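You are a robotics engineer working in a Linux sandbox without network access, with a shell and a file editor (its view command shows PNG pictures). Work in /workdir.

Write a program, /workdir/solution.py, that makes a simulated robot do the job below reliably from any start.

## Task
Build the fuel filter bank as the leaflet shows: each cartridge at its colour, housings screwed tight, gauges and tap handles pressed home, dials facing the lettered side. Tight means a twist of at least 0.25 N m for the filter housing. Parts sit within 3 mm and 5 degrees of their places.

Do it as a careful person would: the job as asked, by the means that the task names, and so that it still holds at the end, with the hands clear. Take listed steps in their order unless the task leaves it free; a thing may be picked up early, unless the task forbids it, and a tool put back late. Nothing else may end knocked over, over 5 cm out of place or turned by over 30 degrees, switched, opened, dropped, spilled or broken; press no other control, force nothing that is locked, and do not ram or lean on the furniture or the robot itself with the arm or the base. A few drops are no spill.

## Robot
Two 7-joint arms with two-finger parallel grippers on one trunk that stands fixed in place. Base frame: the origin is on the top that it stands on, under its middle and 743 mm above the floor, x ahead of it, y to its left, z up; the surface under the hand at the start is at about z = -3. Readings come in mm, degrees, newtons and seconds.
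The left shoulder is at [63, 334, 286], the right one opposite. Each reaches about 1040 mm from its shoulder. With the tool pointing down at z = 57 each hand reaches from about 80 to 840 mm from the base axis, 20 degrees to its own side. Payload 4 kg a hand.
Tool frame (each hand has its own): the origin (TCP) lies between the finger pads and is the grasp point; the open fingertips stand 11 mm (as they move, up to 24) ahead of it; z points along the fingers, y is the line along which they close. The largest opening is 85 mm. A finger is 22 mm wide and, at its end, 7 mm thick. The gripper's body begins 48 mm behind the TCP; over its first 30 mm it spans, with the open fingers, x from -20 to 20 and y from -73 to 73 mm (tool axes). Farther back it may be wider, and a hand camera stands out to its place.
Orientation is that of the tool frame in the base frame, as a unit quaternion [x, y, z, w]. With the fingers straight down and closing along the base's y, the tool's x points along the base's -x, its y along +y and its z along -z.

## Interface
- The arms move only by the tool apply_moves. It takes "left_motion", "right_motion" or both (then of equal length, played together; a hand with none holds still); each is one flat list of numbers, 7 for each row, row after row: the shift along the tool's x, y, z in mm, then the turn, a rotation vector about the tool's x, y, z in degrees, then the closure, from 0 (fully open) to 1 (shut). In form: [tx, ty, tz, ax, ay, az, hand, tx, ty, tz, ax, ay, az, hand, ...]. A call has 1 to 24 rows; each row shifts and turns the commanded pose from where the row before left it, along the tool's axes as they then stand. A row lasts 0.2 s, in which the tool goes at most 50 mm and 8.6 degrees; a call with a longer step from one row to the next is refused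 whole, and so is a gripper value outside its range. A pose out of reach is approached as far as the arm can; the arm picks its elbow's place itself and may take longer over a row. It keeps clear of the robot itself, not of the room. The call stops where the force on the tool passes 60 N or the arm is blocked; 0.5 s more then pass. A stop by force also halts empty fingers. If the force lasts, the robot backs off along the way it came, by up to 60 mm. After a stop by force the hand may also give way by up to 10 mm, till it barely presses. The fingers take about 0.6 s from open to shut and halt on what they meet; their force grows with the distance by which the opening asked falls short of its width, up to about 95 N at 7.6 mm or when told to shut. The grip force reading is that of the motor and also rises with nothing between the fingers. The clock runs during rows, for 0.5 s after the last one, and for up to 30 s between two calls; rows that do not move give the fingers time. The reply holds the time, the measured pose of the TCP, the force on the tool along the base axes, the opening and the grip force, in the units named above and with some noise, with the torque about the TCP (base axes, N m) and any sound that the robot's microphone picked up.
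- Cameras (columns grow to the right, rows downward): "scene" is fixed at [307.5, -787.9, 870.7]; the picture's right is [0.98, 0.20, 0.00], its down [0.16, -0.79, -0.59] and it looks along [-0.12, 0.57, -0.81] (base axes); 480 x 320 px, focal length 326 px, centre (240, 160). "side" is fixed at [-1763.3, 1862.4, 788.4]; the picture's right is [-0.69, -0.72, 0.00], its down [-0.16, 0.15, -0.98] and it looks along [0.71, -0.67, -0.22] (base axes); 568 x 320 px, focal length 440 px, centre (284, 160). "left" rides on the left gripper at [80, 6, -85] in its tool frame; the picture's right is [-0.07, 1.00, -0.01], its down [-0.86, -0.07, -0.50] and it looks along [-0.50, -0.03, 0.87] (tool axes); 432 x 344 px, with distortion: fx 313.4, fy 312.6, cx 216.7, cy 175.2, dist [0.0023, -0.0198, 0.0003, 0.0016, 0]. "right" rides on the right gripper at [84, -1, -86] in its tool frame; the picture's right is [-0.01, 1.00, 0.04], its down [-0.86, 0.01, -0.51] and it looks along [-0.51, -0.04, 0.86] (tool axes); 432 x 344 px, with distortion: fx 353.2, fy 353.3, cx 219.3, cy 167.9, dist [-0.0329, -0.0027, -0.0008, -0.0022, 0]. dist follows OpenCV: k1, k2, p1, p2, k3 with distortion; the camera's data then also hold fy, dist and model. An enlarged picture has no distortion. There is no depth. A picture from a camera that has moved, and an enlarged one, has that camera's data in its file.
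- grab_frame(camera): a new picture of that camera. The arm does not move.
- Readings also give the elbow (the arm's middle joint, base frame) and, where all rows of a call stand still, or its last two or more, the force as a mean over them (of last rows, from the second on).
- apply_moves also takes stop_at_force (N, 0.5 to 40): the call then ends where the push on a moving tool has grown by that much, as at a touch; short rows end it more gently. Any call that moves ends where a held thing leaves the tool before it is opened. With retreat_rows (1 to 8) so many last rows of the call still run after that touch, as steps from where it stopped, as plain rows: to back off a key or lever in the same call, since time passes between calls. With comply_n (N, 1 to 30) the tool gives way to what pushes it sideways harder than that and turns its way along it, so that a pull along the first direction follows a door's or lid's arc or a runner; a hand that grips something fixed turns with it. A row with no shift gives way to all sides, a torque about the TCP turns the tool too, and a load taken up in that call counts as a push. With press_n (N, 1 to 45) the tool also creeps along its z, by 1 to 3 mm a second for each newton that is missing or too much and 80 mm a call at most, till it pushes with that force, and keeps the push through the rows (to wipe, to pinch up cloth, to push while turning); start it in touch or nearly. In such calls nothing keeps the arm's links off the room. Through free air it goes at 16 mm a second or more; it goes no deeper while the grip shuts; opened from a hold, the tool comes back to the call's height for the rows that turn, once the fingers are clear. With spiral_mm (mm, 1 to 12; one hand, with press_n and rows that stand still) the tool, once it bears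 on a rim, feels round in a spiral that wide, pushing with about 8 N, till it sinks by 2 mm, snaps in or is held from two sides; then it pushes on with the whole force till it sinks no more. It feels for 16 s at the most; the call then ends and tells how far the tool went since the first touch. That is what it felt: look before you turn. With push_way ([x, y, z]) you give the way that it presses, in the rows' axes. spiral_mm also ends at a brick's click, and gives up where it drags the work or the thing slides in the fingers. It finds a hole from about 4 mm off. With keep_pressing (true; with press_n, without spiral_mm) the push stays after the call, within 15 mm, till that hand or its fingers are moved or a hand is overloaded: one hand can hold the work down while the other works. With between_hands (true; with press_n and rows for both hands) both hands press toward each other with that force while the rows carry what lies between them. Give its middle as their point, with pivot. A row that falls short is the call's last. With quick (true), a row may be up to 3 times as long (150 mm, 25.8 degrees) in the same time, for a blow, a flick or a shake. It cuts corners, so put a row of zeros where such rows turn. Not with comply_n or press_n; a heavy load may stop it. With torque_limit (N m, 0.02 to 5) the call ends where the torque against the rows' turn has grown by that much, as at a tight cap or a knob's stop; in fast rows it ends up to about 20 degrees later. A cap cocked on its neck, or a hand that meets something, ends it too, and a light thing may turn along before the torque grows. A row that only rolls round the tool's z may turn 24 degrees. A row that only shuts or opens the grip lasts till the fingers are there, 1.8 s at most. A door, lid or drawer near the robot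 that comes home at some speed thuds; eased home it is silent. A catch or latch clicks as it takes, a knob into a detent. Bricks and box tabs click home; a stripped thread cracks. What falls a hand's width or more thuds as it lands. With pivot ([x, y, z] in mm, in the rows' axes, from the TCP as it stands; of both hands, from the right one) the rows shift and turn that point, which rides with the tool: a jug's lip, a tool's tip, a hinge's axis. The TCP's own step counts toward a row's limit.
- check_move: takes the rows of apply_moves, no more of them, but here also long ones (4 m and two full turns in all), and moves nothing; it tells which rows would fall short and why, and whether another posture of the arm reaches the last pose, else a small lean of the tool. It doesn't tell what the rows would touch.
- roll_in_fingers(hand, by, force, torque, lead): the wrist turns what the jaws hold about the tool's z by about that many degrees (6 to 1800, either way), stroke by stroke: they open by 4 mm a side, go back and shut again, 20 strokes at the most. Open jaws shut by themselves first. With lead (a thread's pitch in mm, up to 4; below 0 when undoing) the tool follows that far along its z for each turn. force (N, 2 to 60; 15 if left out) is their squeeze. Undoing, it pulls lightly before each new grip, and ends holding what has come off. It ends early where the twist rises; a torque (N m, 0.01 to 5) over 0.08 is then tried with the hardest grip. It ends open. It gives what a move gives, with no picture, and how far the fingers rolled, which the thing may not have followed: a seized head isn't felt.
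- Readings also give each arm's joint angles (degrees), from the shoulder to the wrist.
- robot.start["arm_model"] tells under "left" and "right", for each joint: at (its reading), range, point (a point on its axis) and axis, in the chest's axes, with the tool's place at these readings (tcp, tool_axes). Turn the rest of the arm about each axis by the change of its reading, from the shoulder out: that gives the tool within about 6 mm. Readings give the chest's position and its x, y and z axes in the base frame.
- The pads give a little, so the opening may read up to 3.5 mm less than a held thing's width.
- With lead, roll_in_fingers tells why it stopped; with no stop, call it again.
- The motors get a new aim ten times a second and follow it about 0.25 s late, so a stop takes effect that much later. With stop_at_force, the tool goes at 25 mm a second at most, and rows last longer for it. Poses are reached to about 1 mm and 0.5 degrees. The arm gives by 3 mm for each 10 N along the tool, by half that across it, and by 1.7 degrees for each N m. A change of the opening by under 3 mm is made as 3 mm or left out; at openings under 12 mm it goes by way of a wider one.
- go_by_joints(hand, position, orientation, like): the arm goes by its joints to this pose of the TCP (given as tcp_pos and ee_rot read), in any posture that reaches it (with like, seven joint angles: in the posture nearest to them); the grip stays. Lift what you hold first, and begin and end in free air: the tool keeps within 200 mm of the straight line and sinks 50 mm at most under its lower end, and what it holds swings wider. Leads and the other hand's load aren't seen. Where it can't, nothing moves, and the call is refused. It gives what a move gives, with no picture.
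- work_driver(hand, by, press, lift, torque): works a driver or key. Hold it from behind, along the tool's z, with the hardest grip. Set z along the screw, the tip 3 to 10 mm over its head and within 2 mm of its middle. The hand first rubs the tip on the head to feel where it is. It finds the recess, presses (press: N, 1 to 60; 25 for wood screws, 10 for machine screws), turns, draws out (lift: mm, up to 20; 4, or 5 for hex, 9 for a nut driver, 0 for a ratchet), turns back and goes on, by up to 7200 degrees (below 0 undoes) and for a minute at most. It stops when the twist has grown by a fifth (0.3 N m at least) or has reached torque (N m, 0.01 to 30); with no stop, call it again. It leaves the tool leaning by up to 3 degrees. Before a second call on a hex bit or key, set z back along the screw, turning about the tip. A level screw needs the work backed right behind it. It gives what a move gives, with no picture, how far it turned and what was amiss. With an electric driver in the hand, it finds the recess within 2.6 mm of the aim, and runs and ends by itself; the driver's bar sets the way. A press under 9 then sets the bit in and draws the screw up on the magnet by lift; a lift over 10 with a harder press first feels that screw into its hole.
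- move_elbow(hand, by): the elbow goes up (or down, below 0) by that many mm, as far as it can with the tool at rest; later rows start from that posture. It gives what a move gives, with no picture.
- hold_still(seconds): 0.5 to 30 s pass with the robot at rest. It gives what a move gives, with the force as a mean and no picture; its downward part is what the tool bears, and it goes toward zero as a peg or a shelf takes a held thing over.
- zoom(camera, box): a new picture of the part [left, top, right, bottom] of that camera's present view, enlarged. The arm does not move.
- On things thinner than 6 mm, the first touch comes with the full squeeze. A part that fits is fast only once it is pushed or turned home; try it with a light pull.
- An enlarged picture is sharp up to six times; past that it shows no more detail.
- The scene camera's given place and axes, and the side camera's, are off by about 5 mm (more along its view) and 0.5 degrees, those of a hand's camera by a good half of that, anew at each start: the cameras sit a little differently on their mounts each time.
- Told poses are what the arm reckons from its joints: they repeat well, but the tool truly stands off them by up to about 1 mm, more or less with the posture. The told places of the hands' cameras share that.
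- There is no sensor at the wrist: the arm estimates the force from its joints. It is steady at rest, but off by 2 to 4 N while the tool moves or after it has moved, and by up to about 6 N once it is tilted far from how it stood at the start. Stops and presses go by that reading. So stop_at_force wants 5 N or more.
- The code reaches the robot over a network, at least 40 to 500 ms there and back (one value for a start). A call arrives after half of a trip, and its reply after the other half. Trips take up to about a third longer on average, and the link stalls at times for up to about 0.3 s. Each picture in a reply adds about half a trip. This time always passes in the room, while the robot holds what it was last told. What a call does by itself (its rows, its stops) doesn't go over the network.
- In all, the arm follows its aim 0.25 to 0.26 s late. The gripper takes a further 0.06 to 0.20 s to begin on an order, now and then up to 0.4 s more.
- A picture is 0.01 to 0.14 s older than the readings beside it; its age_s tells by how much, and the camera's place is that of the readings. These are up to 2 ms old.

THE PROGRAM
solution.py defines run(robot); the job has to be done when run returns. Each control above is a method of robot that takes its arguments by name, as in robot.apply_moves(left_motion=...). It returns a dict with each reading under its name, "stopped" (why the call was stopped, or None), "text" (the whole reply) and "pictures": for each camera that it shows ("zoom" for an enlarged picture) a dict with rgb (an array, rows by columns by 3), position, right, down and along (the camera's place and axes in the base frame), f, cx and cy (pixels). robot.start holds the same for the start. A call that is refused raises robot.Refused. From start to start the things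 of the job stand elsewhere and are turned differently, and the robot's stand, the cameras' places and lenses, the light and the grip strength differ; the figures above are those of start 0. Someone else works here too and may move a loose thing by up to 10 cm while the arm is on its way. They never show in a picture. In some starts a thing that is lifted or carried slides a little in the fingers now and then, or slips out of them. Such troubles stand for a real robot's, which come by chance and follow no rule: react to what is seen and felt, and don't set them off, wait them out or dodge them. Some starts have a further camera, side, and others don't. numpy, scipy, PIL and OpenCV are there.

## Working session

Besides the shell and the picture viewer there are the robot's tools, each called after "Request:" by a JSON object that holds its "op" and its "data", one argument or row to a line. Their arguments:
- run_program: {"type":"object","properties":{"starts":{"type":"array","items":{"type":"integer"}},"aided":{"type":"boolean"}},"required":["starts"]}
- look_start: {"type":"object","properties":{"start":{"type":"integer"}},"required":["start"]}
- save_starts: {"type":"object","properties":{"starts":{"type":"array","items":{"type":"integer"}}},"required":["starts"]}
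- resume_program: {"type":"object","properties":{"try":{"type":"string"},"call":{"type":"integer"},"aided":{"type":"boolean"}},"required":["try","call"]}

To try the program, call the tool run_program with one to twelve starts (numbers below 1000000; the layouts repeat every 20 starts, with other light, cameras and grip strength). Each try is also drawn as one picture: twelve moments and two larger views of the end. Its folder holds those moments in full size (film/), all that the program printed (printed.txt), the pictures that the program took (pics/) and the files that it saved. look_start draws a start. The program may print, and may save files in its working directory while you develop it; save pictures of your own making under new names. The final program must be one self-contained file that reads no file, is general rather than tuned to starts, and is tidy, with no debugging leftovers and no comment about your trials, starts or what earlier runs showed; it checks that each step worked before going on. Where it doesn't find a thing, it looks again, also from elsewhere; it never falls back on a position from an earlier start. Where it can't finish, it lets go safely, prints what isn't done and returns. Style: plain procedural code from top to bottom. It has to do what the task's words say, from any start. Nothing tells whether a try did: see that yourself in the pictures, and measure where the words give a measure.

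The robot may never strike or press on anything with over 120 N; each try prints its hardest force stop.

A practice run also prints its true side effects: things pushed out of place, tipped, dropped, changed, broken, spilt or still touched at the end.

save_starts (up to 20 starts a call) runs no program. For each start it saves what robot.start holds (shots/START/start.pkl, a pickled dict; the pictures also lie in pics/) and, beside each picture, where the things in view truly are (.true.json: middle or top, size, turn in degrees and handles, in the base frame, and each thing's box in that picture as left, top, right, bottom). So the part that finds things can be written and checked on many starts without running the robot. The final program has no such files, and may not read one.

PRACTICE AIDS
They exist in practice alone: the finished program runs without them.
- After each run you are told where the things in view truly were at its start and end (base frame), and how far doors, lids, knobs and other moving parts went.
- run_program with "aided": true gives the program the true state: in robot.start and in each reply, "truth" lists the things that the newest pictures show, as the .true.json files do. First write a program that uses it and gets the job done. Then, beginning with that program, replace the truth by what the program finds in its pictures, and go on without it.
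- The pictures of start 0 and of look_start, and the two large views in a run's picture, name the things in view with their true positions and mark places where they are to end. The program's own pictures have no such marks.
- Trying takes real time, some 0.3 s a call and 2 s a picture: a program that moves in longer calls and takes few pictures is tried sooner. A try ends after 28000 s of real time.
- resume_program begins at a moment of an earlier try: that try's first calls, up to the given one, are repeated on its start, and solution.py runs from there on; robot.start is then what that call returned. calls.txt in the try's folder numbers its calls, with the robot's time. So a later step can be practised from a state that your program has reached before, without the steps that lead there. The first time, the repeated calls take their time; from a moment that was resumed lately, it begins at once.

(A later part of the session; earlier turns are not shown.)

```bash
cd /workdir && cat src/p5_plan.py src/p7_job.py
```

```text
# ---------------------------------------------------------------- choosing how to hold a part

# How each kind is held while it is fitted: the height of the grip on the part, the width there, and how far
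# the fingertips reach below that height.
TOP_HOLDS = {"ring": (1.8, 7.0, 1.4), "tube": (54.5, 17.0, 11), "cartridge": (55.5, 32.7, 10),
             "plug": (20.3, 14.0, 4.2), "housing": (85.0, 47.5, 11), "handle": (17.0, 15.0, 8),
             "gauge": (44.0, 17.8, 9)}

# The turns about its axis that make no difference to a fitted part.
SEAT_TURNS = {"handle": (0, 180), "gauge": (0,)}
ANY_TURN = tuple(range(0, 360, 15))

# Holds for handing a part over or moving it, the best first: height, width, how far the fingertips must pass the
# part's axis, turns about that axis, angles between the hand and that axis, and turns of the hold about the part's y.
ACROSS, FROM_ABOVE, FROM_BELOW = (90, 105, 75, 120, 60, 135), (0, 15, 30), (180, 165, 150)
ALONG_X, ALONG_Y, SQUARE, END_TO_END = (90, 270), (0, 180), (0,), (90,)
SIDE_HOLDS = {
    "ring": [],
    "tube": [(20, 17.0, 1.5, ANY_TURN, ACROSS, SQUARE), (32.7, 65.5, 3, ALONG_X, ACROSS, END_TO_END)],
    "cartridge": [(20, 32.7, 3, ANY_TURN, ACROSS, SQUARE), (32.7, 65.5, 5, ALONG_X, ACROSS, END_TO_END)],
    "plug": [(10, 30.6, 2, ANY_TURN, ACROSS, SQUARE), (5, 11.6, 1, ANY_TURN, FROM_BELOW, SQUARE)],
    "housing": [(42, 47.0, 5, ANY_TURN, ACROSS, SQUARE), (22, 47.0, 5, ANY_TURN, ACROSS, SQUARE),
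                (13, 47.5, 5, ANY_TURN, FROM_BELOW, SQUARE)],
    "handle": [(17, 42.4, -1, ALONG_X, ACROSS + FROM_BELOW + FROM_ABOVE, SQUARE), (1, 15.0, -2, ALONG_X, (90,), SQUARE),
               (12.5, 25.1, 2, ALONG_X, ACROSS, END_TO_END), (5, 15.0, 2, ALONG_Y, FROM_BELOW, SQUARE)],
    "gauge": [(41.7, 38.9, -3, ALONG_X, ACROSS, (0, 12, -12, 24, -24, 36, -36)),
              (10.5, 15.8, 1.5, ANY_TURN, (90,), SQUARE), (30.6, 61.1, 2, ALONG_X, ACROSS, END_TO_END)],
}

APPROACH, LIFT, WAITING = 60.0, 100.0, 35.0


def make_hold(point, width, spin, tilt, depth, slack):
    """A hold: the tool's pose in the part's frame, the width held, and the opening with which the hand comes."""
    width *= W["scale"]
    pose = turn(z=spin) @ shift(*point) @ turn(y=180 + tilt) @ shift(z=depth - tip_reach(width))
    return {"pose": pose, "width": width, "open": min(width + slack, FULL_OPENING), "tilt": tilt, "spin": spin}


def depth_for(drop, tilt):
    """How far leaning fingers go past a point when their rounded corners end so far below it."""
    return (drop - 4.6 - 6.3 * abs(np.sin(np.radians(tilt)))) / np.cos(np.radians(tilt)) + 4.6


def ring_holds(slack):
    """Pinches of a ring's wall. Both corners of the inner finger must bear, so the hand leans only across the wall."""
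    height, width, drop = TOP_HOLDS["ring"]
    holds = []
    on_rails = [(tilt, 0.06 * abs(tilt)) for tilt in (0, 3, 6, 9, 13, 18, -6, -12)]
    on_floor = [(tilt, -0.18 * abs(tilt)) for tilt in (4, 7, -7)]
    for (tilt, deeper), spin, side in itertools.product(on_rails + on_floor, ANY_TURN, (-1, 1)):
        hold = make_hold((0, 0, 0), width, 0, 0, drop * W["scale"] + deeper, slack)
        wall = turn(z=spin) @ shift(0, side * 21 * W["scale"], height * W["scale"]) @ turn(x=-side * tilt)
        holds.append(dict(hold, pose=wall @ hold["pose"], tilt=tilt, spin=spin, top=True))
    return holds


def top_holds(kind, slack):
    """Holds with which a part can be fitted. Leaning fingers take a low part with their lower corners."""
    if kind == "ring":
        return ring_holds(slack)
    height, width, drop = TOP_HOLDS[kind]
    holds = []
    for tilt, spin in itertools.product((0, 6, -6, 12, -12, 24, -24, 36, -36), (0, 180) if kind in SEAT_TURNS else ANY_TURN):
        point = (-0.24 * tilt if drop < 5 else 0, 0, height * W["scale"])
        holds.append(dict(make_hold(point, width, spin, tilt, depth_for(drop * W["scale"], tilt), slack), top=True))
    return holds


def side_holds(kind, slack, pose):
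    """Side holds of a part that lies in this pose: as deep as the floor under it allows, and shallower."""
    lowest = corners_of(placed(W["shapes"][kind], pose))[:, 2].min()
    holds = []
    for rank, (height, width, least, spins, tilts, rolls) in enumerate(SIDE_HOLDS[kind]):
        for spin, tilt, side, rolled in itertools.product(spins, tilts, (1, -1), rolls):
            hold = make_hold((0, 0, 0), width, spin, side * tilt, 0, slack)
            grip = shift(z=height * W["scale"]) @ turn(y=rolled) @ hold["pose"]
            if slant(pose @ grip) < 50:
                grip = grip @ shift(5 * (pose @ grip)[2, 0])
                tips = min(apply(pose @ grip, hand_skin(round(hold[gap])))[:, 2].min() for gap in ("width", "open"))
                deepest = min((tips - lowest - 2.2) / -(pose @ grip)[2, 2], 5 if tilt > 140 and kind == "plug" else 13)
                holds += [dict(hold, pose=grip @ shift(z=depth), top=False, rank=rank + abs(rolled) / 30 + step)
                          for step, depth in enumerate(np.arange(deepest, least, -3))]
    return holds


def pushing_holds(kind, width):
    """Ways to set the fingertips on a part's top; leaning fingers do it with their lower corners."""
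    return [{"pose": shift(z=height_of(kind) + 4.6) @ turn(y=180 + tilt) @ shift(6.3 * np.sign(tilt), 0, 4.6 - tip_reach(width)),
             "width": width, "open": width, "tilt": 8 * tilt, "turns": (0, 180) if kind in SEAT_TURNS else ANY_TURN}
            for tilt in (0, 6, -6, 12, -12, 18, -18)]


def hand_clearance(pose, hold, solids, limit=9.0):
    """The room round a hand that comes to this pose, shuts on the hold and rises."""
    wide, shut = hand_skin(round(hold["open"])), hand_skin(round(hold["width"]))
    for points in ([apply(pose, shut)] + [apply(pose @ shift(z=-back), wide) for back in (0, 20, 40, APPROACH)]
                   + [apply(shift(z=up) @ pose, shut) for up in (30, 65, LIFT)]):
        limit = clearance(points, solids, limit)
        if limit < 0:
            break
    return limit


def seat_plan(hand, part, hold):
    """The cheapest way for this hand to fit the part with this hold, or None."""
    kind, seat = part["kind"], part["seat"]
    solids = obstacles(but=part)
    points = hand_skin(round(min(hold["open"], hold["width"] + 12)))
    options = []
    for spin in hold.get("turns") or SEAT_TURNS.get(kind, ANY_TURN):
        pose = shift(z=seat["let_go"]) @ seat["pose"] @ turn(z=spin) @ hold["pose"]
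        outward = pose[:3, 3] - WRIST_TO_TCP * pose[:3, 2] - SHOULDERS[hand]
        twist = abs((heading(pose[:3, 0]) - heading(outward) + 180) % 360 - 180)
        along_bank = abs(pose[:3, 0] @ W["bank"][:3, 0]) if kind not in SEAT_TURNS else 0
        unwanted = abs((spin - hold.get("best_turn", spin) + 90) % 180 - 90)
        options.append((0.1 * twist + 25 * along_bank + 3 * unwanted + 0.2 * max(0, 300 - norm(outward)), spin, pose))
    for cost, spin, pose in sorted(options, key=lambda option: option[0]):
        if clearance(apply(shift(z=4) @ pose, points), solids, 2) < 1.5:
            continue
        angles = posture_for(hand, [shift(z=seat["mouths"][0] + WAITING) @ pose, pose])
        if angles is not None:
            return {"cost": cost + 2.5 * abs(hold["tilt"]), "goal": seat["pose"] @ turn(z=spin), "angles": angles}
    return None


def meeting_places(giver, part, hold, taken):
    """Poses of the part at which the hands could meet, each from its own side; low over free bench comes first."""
    ways = {giver: hold["pose"][:3, 2], OTHER[giver]: taken["pose"][:3, 2]}
    sideways = ways["right"] - ways["left"]
    downward = ways["right"] + ways["left"] - 0.01 * hold["pose"][:3, 0]
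    centred = inv(frame(taken["pose"][:3, 3], sideways, downward))
    solids, places = obstacles(but=part), []
    for x, y in itertools.product((250, 330, 410), (0, -90, 90)):
        crowding = 80 - clearance(np.array([[x, y, W["bench"] + 30]]), solids, 80)
        for z, spin, lean in itertools.product((130, 200, 280), (0, -25, 25), (0, 30)):
            pose = shift(x, y, z) @ turn(z=spin) @ turn(y=-lean) @ frame((0, 0, 0), (0, 1, 0), -UP) @ centred
            places.append((crowding + 0.4 * z + abs(spin) + lean + 0.1 * abs(y) + 0.1 * abs(x - 380), pose))
    return [pose for _, pose in sorted(places, key=lambda place: place[0])]


def handover_plan(giver, part, hold):
    """How the other hand can take the part by its top from this hold and fit it, or None."""
    taker, solids = OTHER[giver], obstacles(but=part)
    giving = placed(hand_shape(hold["width"]), hold["pose"])
    options = []
    for taken in top_holds(part["kind"], 16):
        if abs(taken["tilt"]) <= 12 and taken["spin"] % 30 == hold["spin"] % 30 or part["kind"] in SEAT_TURNS:
            points = apply(taken["pose"], hand_skin(round(taken["open"])))
            gap = clearance(points, giving, 15)
            facing = taken["pose"][:3, 0] @ hold["pose"][:3, 2]
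            if gap > 3:
                options.append((2.5 * abs(taken["tilt"]) - 3 * gap + 10 * abs(facing), taken))
    for cost, taken in sorted(options, key=lambda option: option[0])[:10]:
        fitting = seat_plan(taker, part, taken)
        if not fitting:
            continue
        for place in meeting_places(giver, part, hold, taken)[:60]:
            ways = {giver: [place @ hold["pose"] @ shift(z=-back) for back in (0, APPROACH)],
                    taker: [place @ taken["pose"] @ shift(z=-back) for back in (APPROACH, 0)]}
            points = np.vstack([apply(pose, hand_skin(60)) for poses in ways.values() for pose in poses])
            if clearance(points, solids, 30) < 30 or points[:, 2].min() < W["bench"] + 40:
                continue
            angles = {hand: posture_for(hand, poses) for hand, poses in ways.items()}
            if all(a is not None for a in angles.values()):
                return {"cost": 130 + cost + fitting["cost"], "hold": taken, "angles": angles}
    return None


def equal_poses(part):
    """The part's pose, and that with its ends swapped where they are alike; x lies level where any turn will do."""
    poses = [part["pose"]]
    if part["kind"] in ("ring", "tube", "cartridge"):
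        poses.append(swapped(part))
    if part["kind"] not in SEAT_TURNS:
        poses = [frame(p[:3, 3], p[:3, 2], np.cross(UP, p[:3, 2]) + (1e-4, 0, 0)) for p in poses]
    return poses


def pick_plan(part):
    """The cheapest hand and hold with which the part can be picked up and brought to its seat, or None."""
    kind, solids, options = part["kind"], obstacles(but=part), []
    around, foot = beside(part), corners_of(shape_of(part))[:, 2].min()
    for pose, slack in itertools.product(equal_poses(part), (6,) if kind == "ring" else (16, 7)):
        for hold in top_holds(kind, slack) + side_holds(kind, slack, pose):
            lean = slant(pose @ hold["pose"])
            cost = lean + (16 - slack) + (0 if hold["top"] else 20 * hold["rank"])
            if lean < 50:
                options.append((cost + (2.5 * abs(hold["tilt"]) if hold["top"] else 85), cost, pose, hold))
    best, onward = None, {}
    for least, cost, pose, hold in sorted(options, key=lambda option: option[0]):
        if best and least > best["cost"] - 10:
            break
        at = pose @ hold["pose"]
        gap = hand_clearance(at, hold, around)
        squeeze = 5 * (9 - gap) + 15 * sum(norm(turn_of(inv(at) @ tried)) < 20 for tried in part["tried"])
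        if gap < 1 or best and least + squeeze > best["cost"] - 10:
            continue
        points = apply(at, hand_skin(round(hold["width"])))
        if points[:, 2].min() < min(W["bench"], foot) or clearance(points, solids, 1) < 0:
            continue
        for hand in HANDS:
            angles = posture_for(hand, [at @ shift(z=-APPROACH), at, shift(z=LIFT) @ at])
            if angles is None:
                continue
            total = least + squeeze
            if part["seat"]:
                key = (hand, *inv(hold["pose"])[:3, 1 if kind in SEAT_TURNS else 2:].round(2).flat)
                if key not in onward:
                    onward[key] = (seat_plan if hold["top"] else handover_plan)(hand, part, hold)
                if not onward[key]:
                    continue
                following = onward[key]["angles"] if hold["top"] else onward[key]["angles"][hand]
                total = cost + squeeze + onward[key]["cost"] + 0.08 * np.abs(angles - following).max()
            if not best or total < best["cost"]:
                best = {"cost": total, "part": part, "hand": hand, "hold": hold, "pose": pose, "angles": angles}
    return best




# ---------------------------------------------------------------- the job

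def list_seats():
    """The seats in the leaflet's order. Mouths are the heights above the seat at which the part's foot enters something."""
    scale, top = W["scale"], BOSS_HEIGHT + 65.5

    def seat(kind, at, height, mouths, colour=None):
        return {"kind": kind, "colour": colour, "part": None, "mouths": [(mouth - height) * scale for mouth in mouths],
                "let_go": mouths[0] * scale - 5 if kind == "ring" else 0.0,
                "pose": W["bank"] @ shift(*at[:2, 3] * scale, height * scale)}

    return ([seat("ring", at, 0, [33]) for at in STATIONS]
            + [seat("tube", at, BOSS_HEIGHT, [33]) for at in STATIONS]
            + [seat("cartridge", at, BOSS_HEIGHT, [top], colour) for at, colour in zip(STATIONS, W["labels"])]
            + [seat("plug", at, top - 11.2, [top]) for at in STATIONS]
            + [seat("housing", at, 3.6, [top + 4, BOSS_HEIGHT]) for at in STATIONS]
            + [seat("handle", at, TAP_HEIGHT, [22.8], colour) for at, colour in zip(TAPS, ("red", "green"))]
            + [seat("gauge", at, 2.0, [SOCKET_HEIGHT]) for at in SOCKETS])


def free_hands():
    """Puts down what a hand still holds, and notes where a part has slipped out."""
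    for hand in HANDS:
        part = W["held"][hand]
        if part:
            pause()
            if is_holding(hand):
                put_down(hand)
                continue
            part["pose"] = held_pose(hand)
            W["held"][hand] = None
            if part["seat"] and off_seat(part["pose"], part["seat"]) < 8:
                leave_on_seat(part)
            else:
                forget(part)


def best_pick(parts, seat):
    for part in parts:
        part["seat"] = seat
    return min(filter(None, map(pick_plan, parts)), key=lambda plan: plan["cost"], default=None)


def rearrange(wanted):
    """Moves a wanted part, or else the nearest part that crowds one, to free bench."""
    def nearness(part):
        return min(norm(middle_of(part) - middle_of(other)) for other in wanted)

    for part in wanted:
        if not inspect(part):
            return forget(part)
    for part in sorted(loose_parts(), key=nearness):
        plan = nearness(part) < 150 and best_pick([part], None)
        if plan:
            pick_up(plan, wary=False)
            return put_down(plan["hand"])


def fill(seat):
    """Fits a part to a seat, trying anew after a setback. Tells whether it did."""
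    for attempt in range(10):
        try:
            free_hands()
            if not seat["part"]:
                if W["lost_at"] or not loose_parts(seat):
                    search()
                if not loose_parts(seat):
                    print(f"No {seat['kind']} is to be found.")
                    return False
                wanted = [part for part in loose_parts(seat) if off_seat(part["pose"], seat) < 25] or loose_parts(seat)
                plan = best_pick(wanted, seat)
                if not plan:
                    rearrange(wanted)
                    continue
                log("PLAN", sort_of(seat), plan["hand"], round(plan["cost"]), np.round(middle_of(plan["part"])), {k: round(v, 1) for k, v in plan["hold"].items() if k != "pose"})
                pick_up(plan, wary=attempt < 2)
                if not plan["hold"]["top"]:
                    hand_over(plan["hand"])
                insert(plan["hand"] if plan["hold"]["top"] else OTHER[plan["hand"]])
            secure(seat["part"])
            return True
        except Setback as trouble:
            print(f"Setback with a {seat['kind']}: {trouble}.")
    return False


def stand_clear():
    """Frees the hands and draws both arms back from the work."""
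    try:
        free_hands()
        for hand in HANDS:
            any(travel(hand, parked) for parked in parkings(hand, (0, 30, -30)))
    except Setback as trouble:
        print(f"The hands could not be drawn back: {trouble}.")


def begin(robot):
    W.update(robot=robot, now=robot.start, bench=-3.0, scale=1.0, shapes=SHAPES, parts=[], lost_at=[], fixtures=[],
             tray=[], held=dict.fromkeys(HANDS), closure=dict.fromkeys(HANDS, 1.0), grey={}, snapped=False,
             lens_error=dict.fromkeys(HANDS, np.eye(4)), mounts={hand: [] for hand in HANDS})
    W["aim"] = {hand: tool(hand) for hand in HANDS}


def run(robot):
    begin(robot)
    try:
        survey()
    except Setback as trouble:
        print(f"Nothing is fitted: {trouble}.")
        return
    seats = list_seats()
    while seats and fill(seats[0]):
        seats.pop(0)
    stand_clear()
    names = [" ".join(filter(None, sort_of(seat)[::-1])) for seat in seats]
    print(f"Not done: {', '.join(names)}." if seats else "The filter bank is built.")
```

```bash
cd /workdir && cat src/p6_hand.py
```

```text
# ---------------------------------------------------------------- picking up, handing over, putting down

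# How much narrower than a part the fingers are told to be, which sets the force of the grip.
SQUEEZE = {"ring": 3, "tube": 3, "cartridge": 2.5, "plug": 4, "housing": 4, "handle": 8, "gauge": 8}


def held_pose(hand):
    return tool(hand) @ W["held"][hand]["in_hand"]


def present_hold(part):
    return dict(part["hold"], pose=inv(part["in_hand"]))


def fit_in_hand(hand, own, aside=()):
    """The held part's pose in the tool's frame, by the hand's own view and views from aside, and how well it fits."""
    part, pads = W["held"][hand], (0, 0, tip_reach(opening(hand)) - 6)
    shape, ring = W["shapes"][part["kind"]], part["kind"] == "ring"

    def pose_at(values):
        return nudge(part["in_hand"], values, pads)

    terms = [(shape, own, lambda values: tool_in_camera(hand) @ pose_at(values),
              placed(own["fingers"], tool_in_camera(hand)))]
    terms += [(shape, view, lambda values, at=inv(eye_of(view)) @ tool(hand): at @ shift(*values[6:]) @ pose_at(values),
               screens_in(view)) for view in aside]
    firm, slid = np.array([(1.5, 0.4, 2, 1, 3, 1, 0.4, 0.4, 0.4), (5, 0.4, 6, 1, 12, 1, 0.4, 0.4, 0.4)])
    firm[3] = slid[3] = 8 if ring else 1
    trials = [(firm, FINE, STILL, 0), (firm, WIDE, STILL, 0.03)]
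    trials += [(slid, WIDE, (0, 0, 0, 2 * ahead, tilt, 0) if ring else (off, 0, ahead, 0, tilt, 0), 0.15)
               for tilt, ahead, off in itertools.product((0, 12, -12, 25, -25), (0, 5, 11, -5), (0, 6, -6))]
    best, pose = -1, None
    for spread, reaches, guess, handicap in trials:
        if best < 0.85 - handicap:
            values, shares = fit(terms, spread, reaches, (*guess, 0, 0, 0))
            if np.mean(shares) - handicap > best:
                best, pose = np.mean(shares) - handicap, pose_at(values)
                kept = values, shares
    note("in hand", terms, *kept)
    return pose, best


def measure_in_hand(hand, also=np.zeros((0, 3)), doubtful=False):
    """Measures how the held part sits in the fingers; in doubt the other hand looks too.

    Returns the hand's own view, which also shows the further points.
    """
    part = W["held"][hand]
    pause()
    require(is_holding(hand), f"the {part['kind']} slipped out")
    corners = corners_of(shape_of(part, held_pose(hand)))
    view = look(hand, np.vstack([corners, also]), 16)
    pose, share = fit_in_hand(hand, view)
    if doubtful or share < 0.5 or norm((pose - part["in_hand"])[:3, 3]) > (6 if part["kind"] == "ring" else 3):
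        across = heading(tool(hand)[:3, 1])
        aside = view_of(corners.mean(0), 280, points=corners, margin=20, leans=(60, 72, 48),
                        bearings=[across + more for more in (0, 180, 35, -35, 145, -145)])
        make_room(hand, [joints(hand)], 200)
        require(is_holding(hand), f"the {part['kind']} slipped out")
        pose, share = fit_in_hand(hand, view, aside)
    require(share > 0.42, f"the {part['kind']} is not clearly seen in the fingers")
    part["in_hand"] = pose
    return view


def take(hand, part, hold):
    """Closes in on a part from where the hand waits and grips it. Backs off again if that fails."""
    waiting, goal = W["aim"][hand], part["pose"] @ hold["pose"]
    if not (feel_to(hand, goal @ shift(z=-30)) or feel_to(hand, goal)):
        settle(hand, goal)
    if apart(tool(hand), goal) < 2.5:
        if part["kind"] == "ring":
            feel_to(hand, W["aim"][hand] @ shift(z=3.5), 1)
            glide(hand, sunk(hand, 0.4))
            log("ring depth", np.round(tool(hand)[:3, 3] - goal[:3, 3], 1))
        set_opening(hand, hold["width"] - SQUEEZE[part["kind"]])
        if is_holding(hand) and opening(hand) < hold["width"] + 3.5:
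            part.update(hold=hold, in_hand=inv(tool(hand)) @ part["pose"])
            part["in_hand"][1, 3] = inv(hold["pose"])[1, 3]
            W["held"] = {hand: part, OTHER[hand]: None}
            return
        set_opening(hand, hold["open"])
    glide_freely(hand, waiting, 15)
    raise Setback(f"the {hand} hand missed the {part['kind']}")


def clings(hand, ring):
    """Whether a ring that was let go is seen to hang on the inner finger."""
    ring = dict(ring, pose=tool(hand) @ ring["in_hand"])
    pause()
    view = look(hand, corners_of(shape_of(ring)))
    pose, share = refine(ring, [view], (1, 1, 2, 5, 2, 0.01), WIDE)
    note_part("clings", ring, view, pose, share)
    log("clings", round(share, 2), np.round(pose[:3, 3] - ring["pose"][:3, 3], 1))
    return share > 0.55


def strip_off(hand, ring):
    """Gets a clinging ring off the finger by nudging it against a side of the bank, just above the bench."""
    if ring["done"]:
        ring["done"] = ring["seat"]["part"] = None
    scale, side = W["scale"], np.sign(ring["in_hand"][1, 3])
    for x, spin in itertools.product((0, 38, -38, 76, -76, 114, -114), (0, 180)):
        place = W["bank"] @ turn(z=spin) @ shift(x * scale, 68 * scale, 6 - BANK_HEIGHT * scale)
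        way = [place @ shift(0, y, z) @ turn(z=90 + 90 * side) @ turn(y=180) @ shift(*-ring["in_hand"][:3, 3])
               for y, z in ((4, APPROACH), (4, 0), (-12, 0), (-12, APPROACH))]
        points = np.vstack([hand_skin(round(opening(hand))), skin(shape_of(ring, ring["in_hand"]))])
        angles = posture_for(hand, way)
        if angles is None or clearance(apply(way[1], points), obstacles(but=ring), 1) < 1:
            continue
        require(travel(hand, angles, way[1:]), f"the {hand} arm has no clear way")
        feel_to(hand, way[1]) or feel_to(hand, way[2], 2)
        glide_freely(hand, way[3], 15)
        ring.update(pose=place @ shift(z=-4), tried=[])
        if not clings(hand, ring):
            return
    forget(ring)


def let_go(hand, hold):
    """Opens the fingers and draws the hand back."""
    part, W["held"][hand], width = W["held"][hand], None, opening(hand)
    set_opening(hand, min(hold["open"], hold["width"] + 12))
    glide_freely(hand, tool(hand) @ shift(z=-APPROACH), 15)
    if part and part["kind"] == "ring":
        part["in_hand"][1, 3] += np.sign(part["in_hand"][1, 3]) * (opening(hand) - width) / 2
        if clings(hand, part):
            strip_off(hand, part)
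            raise Setback("the ring clung to a finger")


def wait_at(hand, angles, hold, then=()):
    """Takes an empty hand to where it waits before a hold, and opens it for that hold."""
    set_opening(hand, min(opening(hand), hold["open"] - 8))
    require(travel(hand, angles, then), f"the {hand} arm has no clear way")
    set_opening(hand, hold["open"])
    pause()


def pick_up(plan, wary):
    """Picks a part up, after checking that it still lies there; if wary, that its neighbours do too."""
    part, hand, hold = plan["part"], plan["hand"], plan["hold"]
    part["pose"] = plan["pose"]
    part["tried"].append(part["pose"] @ hold["pose"])
    wait_at(hand, plan["angles"], hold, part["tried"][-1:])
    views = [prepare(look(hand), W["leaflet"]), look(hand, corners_of(shape_of(part)))]
    gone = [part] if confirm(part, views) <= 0.5 else vanished(views[:wary], but=part)
    for lost in gone:
        forget(lost)
    require(not gone, "a part is no longer where it was")
    gap = hand_clearance(part["pose"] @ hold["pose"], hold, beside(part))
    require(gap > -0.5 and apart(part["pose"], plan["pose"]) < 15, "a part lies otherwise than it seemed")
    take(hand, part, hold)
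    glide_freely(hand, shift(z=LIFT) @ W["aim"][hand], 15)
    measure_in_hand(hand)


def hand_over(giver):
    """Lets the other hand take the held part by its top."""
    part, taker = W["held"][giver], OTHER[giver]
    for _ in range(3):
        hold = present_hold(part)
        plan = handover_plan(giver, part, hold)
        require(plan and travel(giver, plan["angles"][giver]), "the hands cannot meet")
        measure_in_hand(giver)
        if apart(hold["pose"], inv(part["in_hand"])) < 3:
            break
    wait_at(taker, plan["angles"][taker], plan["hold"])
    require(is_holding(giver), f"the {part['kind']} slipped out")
    part["pose"] = held_pose(giver)
    pose, share = refine(part, [look(taker, corners_of(shape_of(part)))], (1, 1, 1, 1, 1, 1), WIDE)
    log("handover", round(share, 2), np.round(pose[:3, 3] - part["pose"][:3, 3], 1))
    if share > 0.5:
        part["pose"] = pose
    take(taker, part, plan["hold"])
    let_go(giver, hold)
    measure_in_hand(taker)


def free_places(hand):
    """Joint angles from which the held part can be lowered onto free bench; between the hands comes first."""
    part, solids = W["held"][hand], obstacles()
    rests = [poses[0] for poses, _ in resting_poses(part["kind"], rare=True)]
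    rest = min(rests, key=lambda pose: slant(pose @ inv(part["in_hand"])))
    spots = grid(range(150, 520, 25), W["bank"][1, 3] + np.arange(-500, 501, 25), W["bench"])
    spots = [spot for spot in spots if clearance(spot[None], solids, 75) >= 75]
    for spot in sorted(spots, key=lambda spot: norm(spot[:2] - (380, W["bank"][1, 3] / 3)))[:40]:
        for spin in (0, 45, -45, 90, -90, 135, -135, 180):
            pose = turn(z=spin) @ rest
            corners = corners_of(shape_of(part, pose))
            goal = shift(*spot - (*corners[:, :2].mean(0), corners[:, 2].min())) @ pose @ inv(part["in_hand"])
            if slant(goal) < 55 and hand_clearance(goal, part["hold"], solids) > 5:
                angles = posture_for(hand, [shift(z=APPROACH) @ goal, goal])
                if angles is not None:
                    yield angles


def put_down(hand):
    """Lowers the held part till it touches, on free bench if there is a way to some, and lets it go."""
    part = W["held"][hand]
    for angles in itertools.islice(free_places(hand), 4):
        if travel(hand, angles):
            break
    height = corners_of(shape_of(part, held_pose(hand)))[:, 2].min() - W["bench"]
    feel_to(hand, shift(z=-height - 2) @ W["aim"][hand])
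    part.update(pose=held_pose(hand), tried=[])
    let_go(hand, part["hold"])


# ---------------------------------------------------------------- fitting a part

# The push, in N, that a part gets while it is still held, and how high above its seat it may then be.
FIRST_PUSH = {"plug": 45, "handle": 32, "gauge": 32}
ENTERED = {"ring": 3, "tube": 10, "cartridge": 20, "plug": 5, "housing": 8.6, "handle": 5, "gauge": 5}
PUSH_OPENING = {"ring": 41, "cartridge": 19}
TIGHT, PITCH = 0.5, 2.0


def bring_over_seat(hand):
    """Carries the held part to above its seat. Returns the tool's pose at which the part would sit in the seat."""
    part = W["held"][hand]
    for _ in range(3):
        hold = present_hold(part)
        plan = seat_plan(hand, part, hold)
        require(plan and travel(hand, plan["angles"], [plan["goal"] @ hold["pose"]]), "there is no way to the seat")
        view = measure_in_hand(hand, corners_of(shape_of(part, plan["goal"])))
        if apart(hold["pose"], inv(part["in_hand"])) < 3:
            break
    fitted = [other for other in W["parts"] if other["done"]]
    tubes = [p for p in fitted if p["kind"] == "tube" and off_seat(p["pose"], part["seat"]) < 5]
    marks = placed(scaled(BANK_EDGES, W["scale"]), W["bank"]) + [solid for p in fitted for solid in shape_of(p)]
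    offset = np.zeros(3)
    for shape, screens, spread in [(marks, [], 0.7)] + [(shape_of(tube), beside(tube), 0.25) for tube in tubes]:
        term = (shape, view, lambda values: inv(eye_of(view)) @ shift(*offset + values),
                screens_in(view, placed(screens, shift(z=-1)) + shape_of(part, held_pose(hand))))
        values, (share,) = fit([term], (spread, spread, spread / 3), FINE)
        note("seat", [term], values, [share])
        offset = offset + values * (share > 0.4)
    return shift(*offset) @ plan["goal"] @ inv(part["in_hand"])


def lower(hand, goal, seat):
    """Moves down toward the goal, carefully through each mouth of the seat, till something stops the hand."""
    for mouth in seat["mouths"]:
        if feel_to(hand, shift(z=mouth + 3) @ goal):
            return
        settle(hand, shift(z=mouth + 3) @ goal)
        if feel_to(hand, shift(z=max(-9, seat["let_go"] - mouth - 3)) @ W["aim"][hand], 1.2):
            return
    if not seat["let_go"]:
        feel_to(hand, shift(z=-1) @ goal, 3)


def insert(hand):
    """Sets the held part into its seat and lets it go."""
    part = W["held"][hand]
    kind, seat, W["snapped"] = part["kind"], part["seat"], False
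    for _ in range(3):
        goal = bring_over_seat(hand)

        def height():
            return tool(hand)[2, 3] - goal[2, 3] - seat["let_go"]

        lower(hand, goal, seat)
        log("lowered", kind, np.round(tool(hand)[:3, 3] - goal[:3, 3], 1))
        pause()
        if is_holding(hand) and kind != "ring" and height() < seat["mouths"][-1] + 2:
            if height() > seat["mouths"][-1] - (2.5 if kind in ("plug", "housing") else 5) * W["scale"]:
                press(hand, 12, spiral_mm=3)
            if kind in FIRST_PUSH or height() > ENTERED[kind] * W["scale"]:
                press(hand, FIRST_PUSH.get(kind, 6))
            log("pushed", kind, np.round(tool(hand)[:3, 3] - goal[:3, 3], 1))
        if height() < ENTERED[kind] * W["scale"] or not is_holding(hand):
            leave_on_seat(part)
            return let_go(hand, part["hold"])
        glide_freely(hand, shift(z=seat["mouths"][0] + WAITING) @ goal, 15)
        measure_in_hand(hand, doubtful=True)
    raise Setback(f"the {kind} does not go into its seat")


def off_seat(pose, seat):
    return norm((pose - seat["pose"])[:2, 3])


def leave_on_seat(part):
    part.update(pose=part["seat"]["pose"], done=True)
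    part["seat"]["part"] = part


def find_on_seat(part, view):
    """The pose in which a view shows the part on its seat, or a little above it; or None."""
    starts, tilt = [shift(z=up) for up in (0, 6)], 1
    if part["kind"] == "ring":
        starts, tilt = starts + [shift(z=7) @ turn(x, y) for x in (-8, 8) for y in (-8, 8)] + [shift(z=11)], 5
    results = [refine(part, [view], (0.7, 0.7, 3, tilt, tilt, 2), (12,) + FINE, part["pose"] @ start) for start in starts]
    pose, share = max(results, key=lambda result: result[1])
    note_part("on seat", part, view, pose, share)
    log("on seat", part["kind"], np.round(pose[:3, 3] - part["pose"][:3, 3], 1), np.round(turn_of(inv(part["pose"]) @ pose), 1), round(share, 2))
    return pose if share > 0.55 and off_seat(pose, part["seat"]) < 4 else None


def check_seat(part):
    """Where the part is seen on its seat, from where the nearest hand stands or else from two sides; or None."""
    corners = corners_of(shape_of(part))
    hand = min(HANDS, key=lambda hand: norm(tool(hand)[:3, 3] - middle_of(part)))
    pause()
    pose = find_on_seat(part, look(hand, corners, 15))
    for bearings in ((180, 135, 225), (0, 45, 315, 90, 270)):
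        if pose is None:
            for view in view_of(middle_of(part), 320, points=corners, leans=(22, 12), bearings=bearings):
                pose = find_on_seat(part, view)
    return pose


def unseat(part):
    """Notes that a part is not on its seat: it is loose if it is seen perched near the mouth, and else lost."""
    seat, views = part["seat"], []
    seat["part"] = None
    part.update(done=False, tried=[], pose=shift(z=seat["mouths"][0]) @ seat["pose"])
    for bearings in ((90, 135, 45), (270, 225, 315)):
        views += view_of(middle_of(part), 320, points=corners_of(shape_of(part)), margin=25, leans=(25, 15),
                         bearings=bearings)
    results = [refine(part, views, (4, 4, 3, 6, 6, 6), WIDE, shift(x, y, z) @ part["pose"])
               for x, y, z in itertools.product(range(-9, 10, 6), range(-9, 10, 6), (0, -6)) if views]
    pose, share = max(results, key=lambda result: result[1], default=(None, 0))
    log("perched", share)
    if share > 0.6:
        part["pose"] = pose
    else:
        forget(part)


def come_over(part, holds):
    """Brings a hand over a part that is on its seat. Returns the hand, and its pose for the handiest of the holds."""
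    plans = [(plan, hand, hold) for hand in HANDS for hold in holds if (plan := seat_plan(hand, part, hold))]
    require(plans, f"no hand reaches the top of the {part['kind']}")
    plan, hand, hold = min(plans, key=lambda item: item[0]["cost"] + 0.1 * norm(tool(item[1])[:3, 3] - middle_of(part)))
    wait_at(hand, plan["angles"], hold, [plan["goal"] @ hold["pose"]])
    return hand, plan["goal"] @ hold["pose"]


def wipe_boss(hand, goal, width):
    """Wipes the fingertips outward over the top of a boss, which draws a ring off its rim."""
    set_opening(hand, width - 12)
    feel_to(hand, goal, 2)
    log("wipe", np.round(tool(hand)[:3, 3] - goal[:3, 3], 1))
    glide(hand, sunk(hand, 2.2))
    set_opening(hand, width)


def push_down(part, newtons, **wishes):
    """Pushes on a part's top with the fingertips. Returns how far above its seat the part is then felt to be."""
    width = PUSH_OPENING.get(part["kind"], 0) * W["scale"]
    hand, goal = come_over(part, [dict(hold, **wishes) for hold in pushing_holds(part["kind"], width)])
    if not feel_to(hand, shift(z=22 if width else 10) @ goal):
        if part["kind"] == "ring":
            wipe_boss(hand, goal, width)
        feel_to(hand, shift(z=-6) @ goal, 2)
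    log("touched", part["kind"], np.round(tool(hand)[:3, 3] - goal[:3, 3], 1))
    if newtons > 8 and tool(hand)[2, 3] > goal[2, 3] - 3:
        press(hand, min(newtons, 45))
        if newtons > 45:
            glide(hand, shift(z=0.3 * (45 - newtons)) @ W["aim"][hand], 0.5)
    height = tool(hand)[2, 3] - goal[2, 3]
    log("felt", part["kind"], np.round(tool(hand)[:3, 3] - goal[:3, 3], 1))
    if width:
        glide(hand, tool(hand))
        set_opening(hand, width + 14)
    glide_freely(hand, shift(z=height + APPROACH) @ goal, 15)
    return height


def screw_down(part, undo_first):
    """Turns a housing that sits on its thread. Tells whether the twist rose to the tight torque."""
    hold = top_holds("housing", 12)[0]
    hand, goal = come_over(part, [hold])
    require(not feel_to(hand, shift(z=50) @ goal), "something is in the way above the housing")
    pause()
    pose = find_on_seat(part, look(hand, corners_of(shape_of(part)), 15))
    goal = shift(*((0, 0) if pose is None else (pose - part["pose"])[:2, 3]), 6.5) @ goal
    require(not feel_to(hand, goal), "the fingers do not pass the housing")
    settle(hand, goal)
    if undo_first:
        roll(hand, by=-540, force=40, torque=0.9, lead=-PITCH)
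    set_opening(hand, hold["width"] - SQUEEZE["housing"])
    press(hand, 8)
    for _ in range(4):
        stopped = roll(hand, by=1440, force=20, torque=TIGHT, lead=PITCH)
        if stopped:
            break
    let_go(hand, hold)
    return "torque asked for" in (stopped or "")


def secure(part):
    """Checks that a part is on its seat, and presses or screws it home."""
    kind = part["kind"]
    pose = check_seat(part)
    for spin in (0, 90, 45, 135) if kind in ("ring", "tube", "cartridge") else ():
        if pose is None or pose[2, 3] > part["pose"][2, 3] + 2:
            if pose is not None and kind == "ring":
                spin = heading(pose[:3, 2] @ part["pose"][:3, :3]) + 90
            push_down(part, 10, best_turn=spin)
            pose = check_seat(part)
    if pose is None:
        unseat(part)
        raise Setback(f"the {kind} is not on its seat")
    if kind == "housing":
        home = any(screw_down(part, undo_first) and push_down(part, 8) < 2 for undo_first in (False, True))
    elif kind in FIRST_PUSH:
        home = (push_down(part, 45) < 1.2 and (kind == "plug" or W["snapped"])) or push_down(part, 54) < 2
    else:
        home = pose[2, 3] < part["pose"][2, 3] + 3
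    require(home, f"the {kind} is not home")
```

```bash
cd /workdir && cat dev/env.py dev/e7.py dev/e8.py; ls runs | tail -30; ls runs/026_start39 | head -30; tail -5 runs/026_start39/printed.txt
```

```text
import glob
for f in sorted(glob.glob('/workdir/src/p*.py'))+['/workdir/dev/dbg.py']: exec(compile(open(f).read(),f,'exec'))
def note(*a): pass
note_part=note
def loadview(f):
    v=L(f); tone = cv2.GaussianBlur(20 * np.sqrt(v['rgb'].astype(np.float32) + 10), (0, 0), 0.9)
    v['slopes']=[cv2.Sobel(tone, cv2.CV_32F, *d) / 8 for d in ((1, 0), (0, 1))]; v['size']=np.array(v['rgb'].shape[1::-1]); return v
class Rb: pass
def loadrun(r):
    d=glob.glob(f'/workdir/runs/{r}')[0]; robot=Rb(); robot.start=L(d+'/start.pkl'); W.clear()
    W.update(robot=robot,now=robot.start,bench=-3.,held={h:None for h in HANDS},closure={h:0. for h in HANDS},lens_error={h:np.eye(4) for h in HANDS},shapes=SHAPES,scale=1.,parts=[],fixtures=[])
    V=[loadview(f) for f in sorted(glob.glob(d+'/views/*.pkl'))]
    W['mounts']={h:[inv(v['told'])@v['tool'] for v in V if v['hand']==h] for h in HANDS}
    return V
def log(*a): print('  LOG',*a) if os.environ.get('V') else None
def loadck(r,k):
    d=f'/workdir/runs/{r}'; robot=Rb(); robot.start=L(d+'/start.pkl'); W.clear(); W.update(L(f'{d}/ck_{k}.pkl')); W.update(robot=robot,now={**robot.start,**W.get('now0',{})})
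    if 'floors' in W:
        W['bank_tops']=W['floors'][:2]; W['fixtures']=[s for s in W['fixtures'] if not any(s is t for t in W['tray'])]
_fill=fill; _run=run
def fill(seat):
    W['k']=W.get('k',-1)+1; print('SEAT',W['k'],sort_of(seat),'wall',round(time.time()-T0)); checkpoint(str(W['k'])); return _fill(seat)
def run(robot):
    global T0; T0=time.time()
    if os.path.exists('/workdir/dev/resume.txt') and robot.start['t']>1:
        d,k=open('/workdir/dev/resume.txt').read().split()
        W.update(L(f'/workdir/runs/{d}/ck_{k}.pkl')); st=L(f'/workdir/runs/{d}/start.pkl'); pickle.dump(st,open('start.pkl','wb'))
        W.update(robot=robot,now={**st,**robot.start},k=int(k)-1); robot.start=st
        seats=list_seats()[int(k):]
        while seats and fill(seats[0]): seats.pop(0)
        stand_clear(); print('LEFT',len(seats))
    else:
        pickle.dump({k:v for k,v in robot.start.items()},open('start.pkl','wb')); _run(robot)
    _print(''.join(l for l in open('log.txt') if l.startswith(('Setback','Not','The','No ','Look','LEFT'))), 'wall',round(time.time()-T0),'MB',__import__('resource').getrusage(0).ru_maxrss//1024)
def run(robot):
    d,k='026_start40',1
    W.update(L(f'/workdir/runs/{d}/ck_{k}.pkl')); st=L(f'/workdir/runs/{d}/start.pkl')
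    W.update(robot=robot,now={**st,**robot.start}); robot.start=st
    W['aim']={h:tool(h) for h in HANDS}; W['closure']={h:1-opening(h)/FULL_OPENING for h in HANDS}
    h='left'; ims=[]
    def see(t):
        v=look(h,apply(tool(h),[(-30,-20,24),(30,50,24),(0,20,60)])); Image.fromarray(v['rgb']).save(f'x{len(ims)}_{t}.png'); ims.append(t)
    see('start')
    for i in range(2):
        play(h,[(0,0,-40,0,0,0),STILL,STILL,(0,0,20,0,0,0),STILL,(0,0,-60,0,0,0),STILL,STILL,(0,0,60,0,0,0),STILL,(0,0,-60,0,0,0),STILL],quick=True)
        play(h,[(0,0,20,0,0,0)]*4)
        see('shake')
    set_opening(h,0); set_opening(h,13); see('regrip')
    play(h,[(0,0,-10,0,0,0)]); set_opening(h,85); set_opening(h,13); see('wide')
    t=time.time()
    for i in range(3):
        call('hold_still',seconds=30); see('wait')
    _print(time.time()-t)
022_start30
022_start31
022_start32
023_start21
023_start23
023_start25
023_start26
023_start27
023_start29
023_start30
024_start23
024_start27
024_start29
024_start31
024_start33
024_start34
024_start35
024_start36
024_start37
025_start35
026_start33
026_start35
026_start36
026_start38
026_start39
026_start40
026_start42
026_start44
026_start48
027_start40
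calls.txt
ck_0.pkl
film
film.png
fits
log.txt
pics
printed.txt
solution.py
start.pkl
views
Setback with a ring: no hand reaches the top of the ring.
Setback with a ring: no hand reaches the top of the ring.
Setback with a ring: no hand reaches the top of the ring.
Not done: ring, ring, ring, tube, tube, tube, yellow cartridge, red cartridge, blue cartridge, plug, plug, plug, housing, housing, housing, red handle, green handle, gauge, gauge.
 wall 912 MB 354
```

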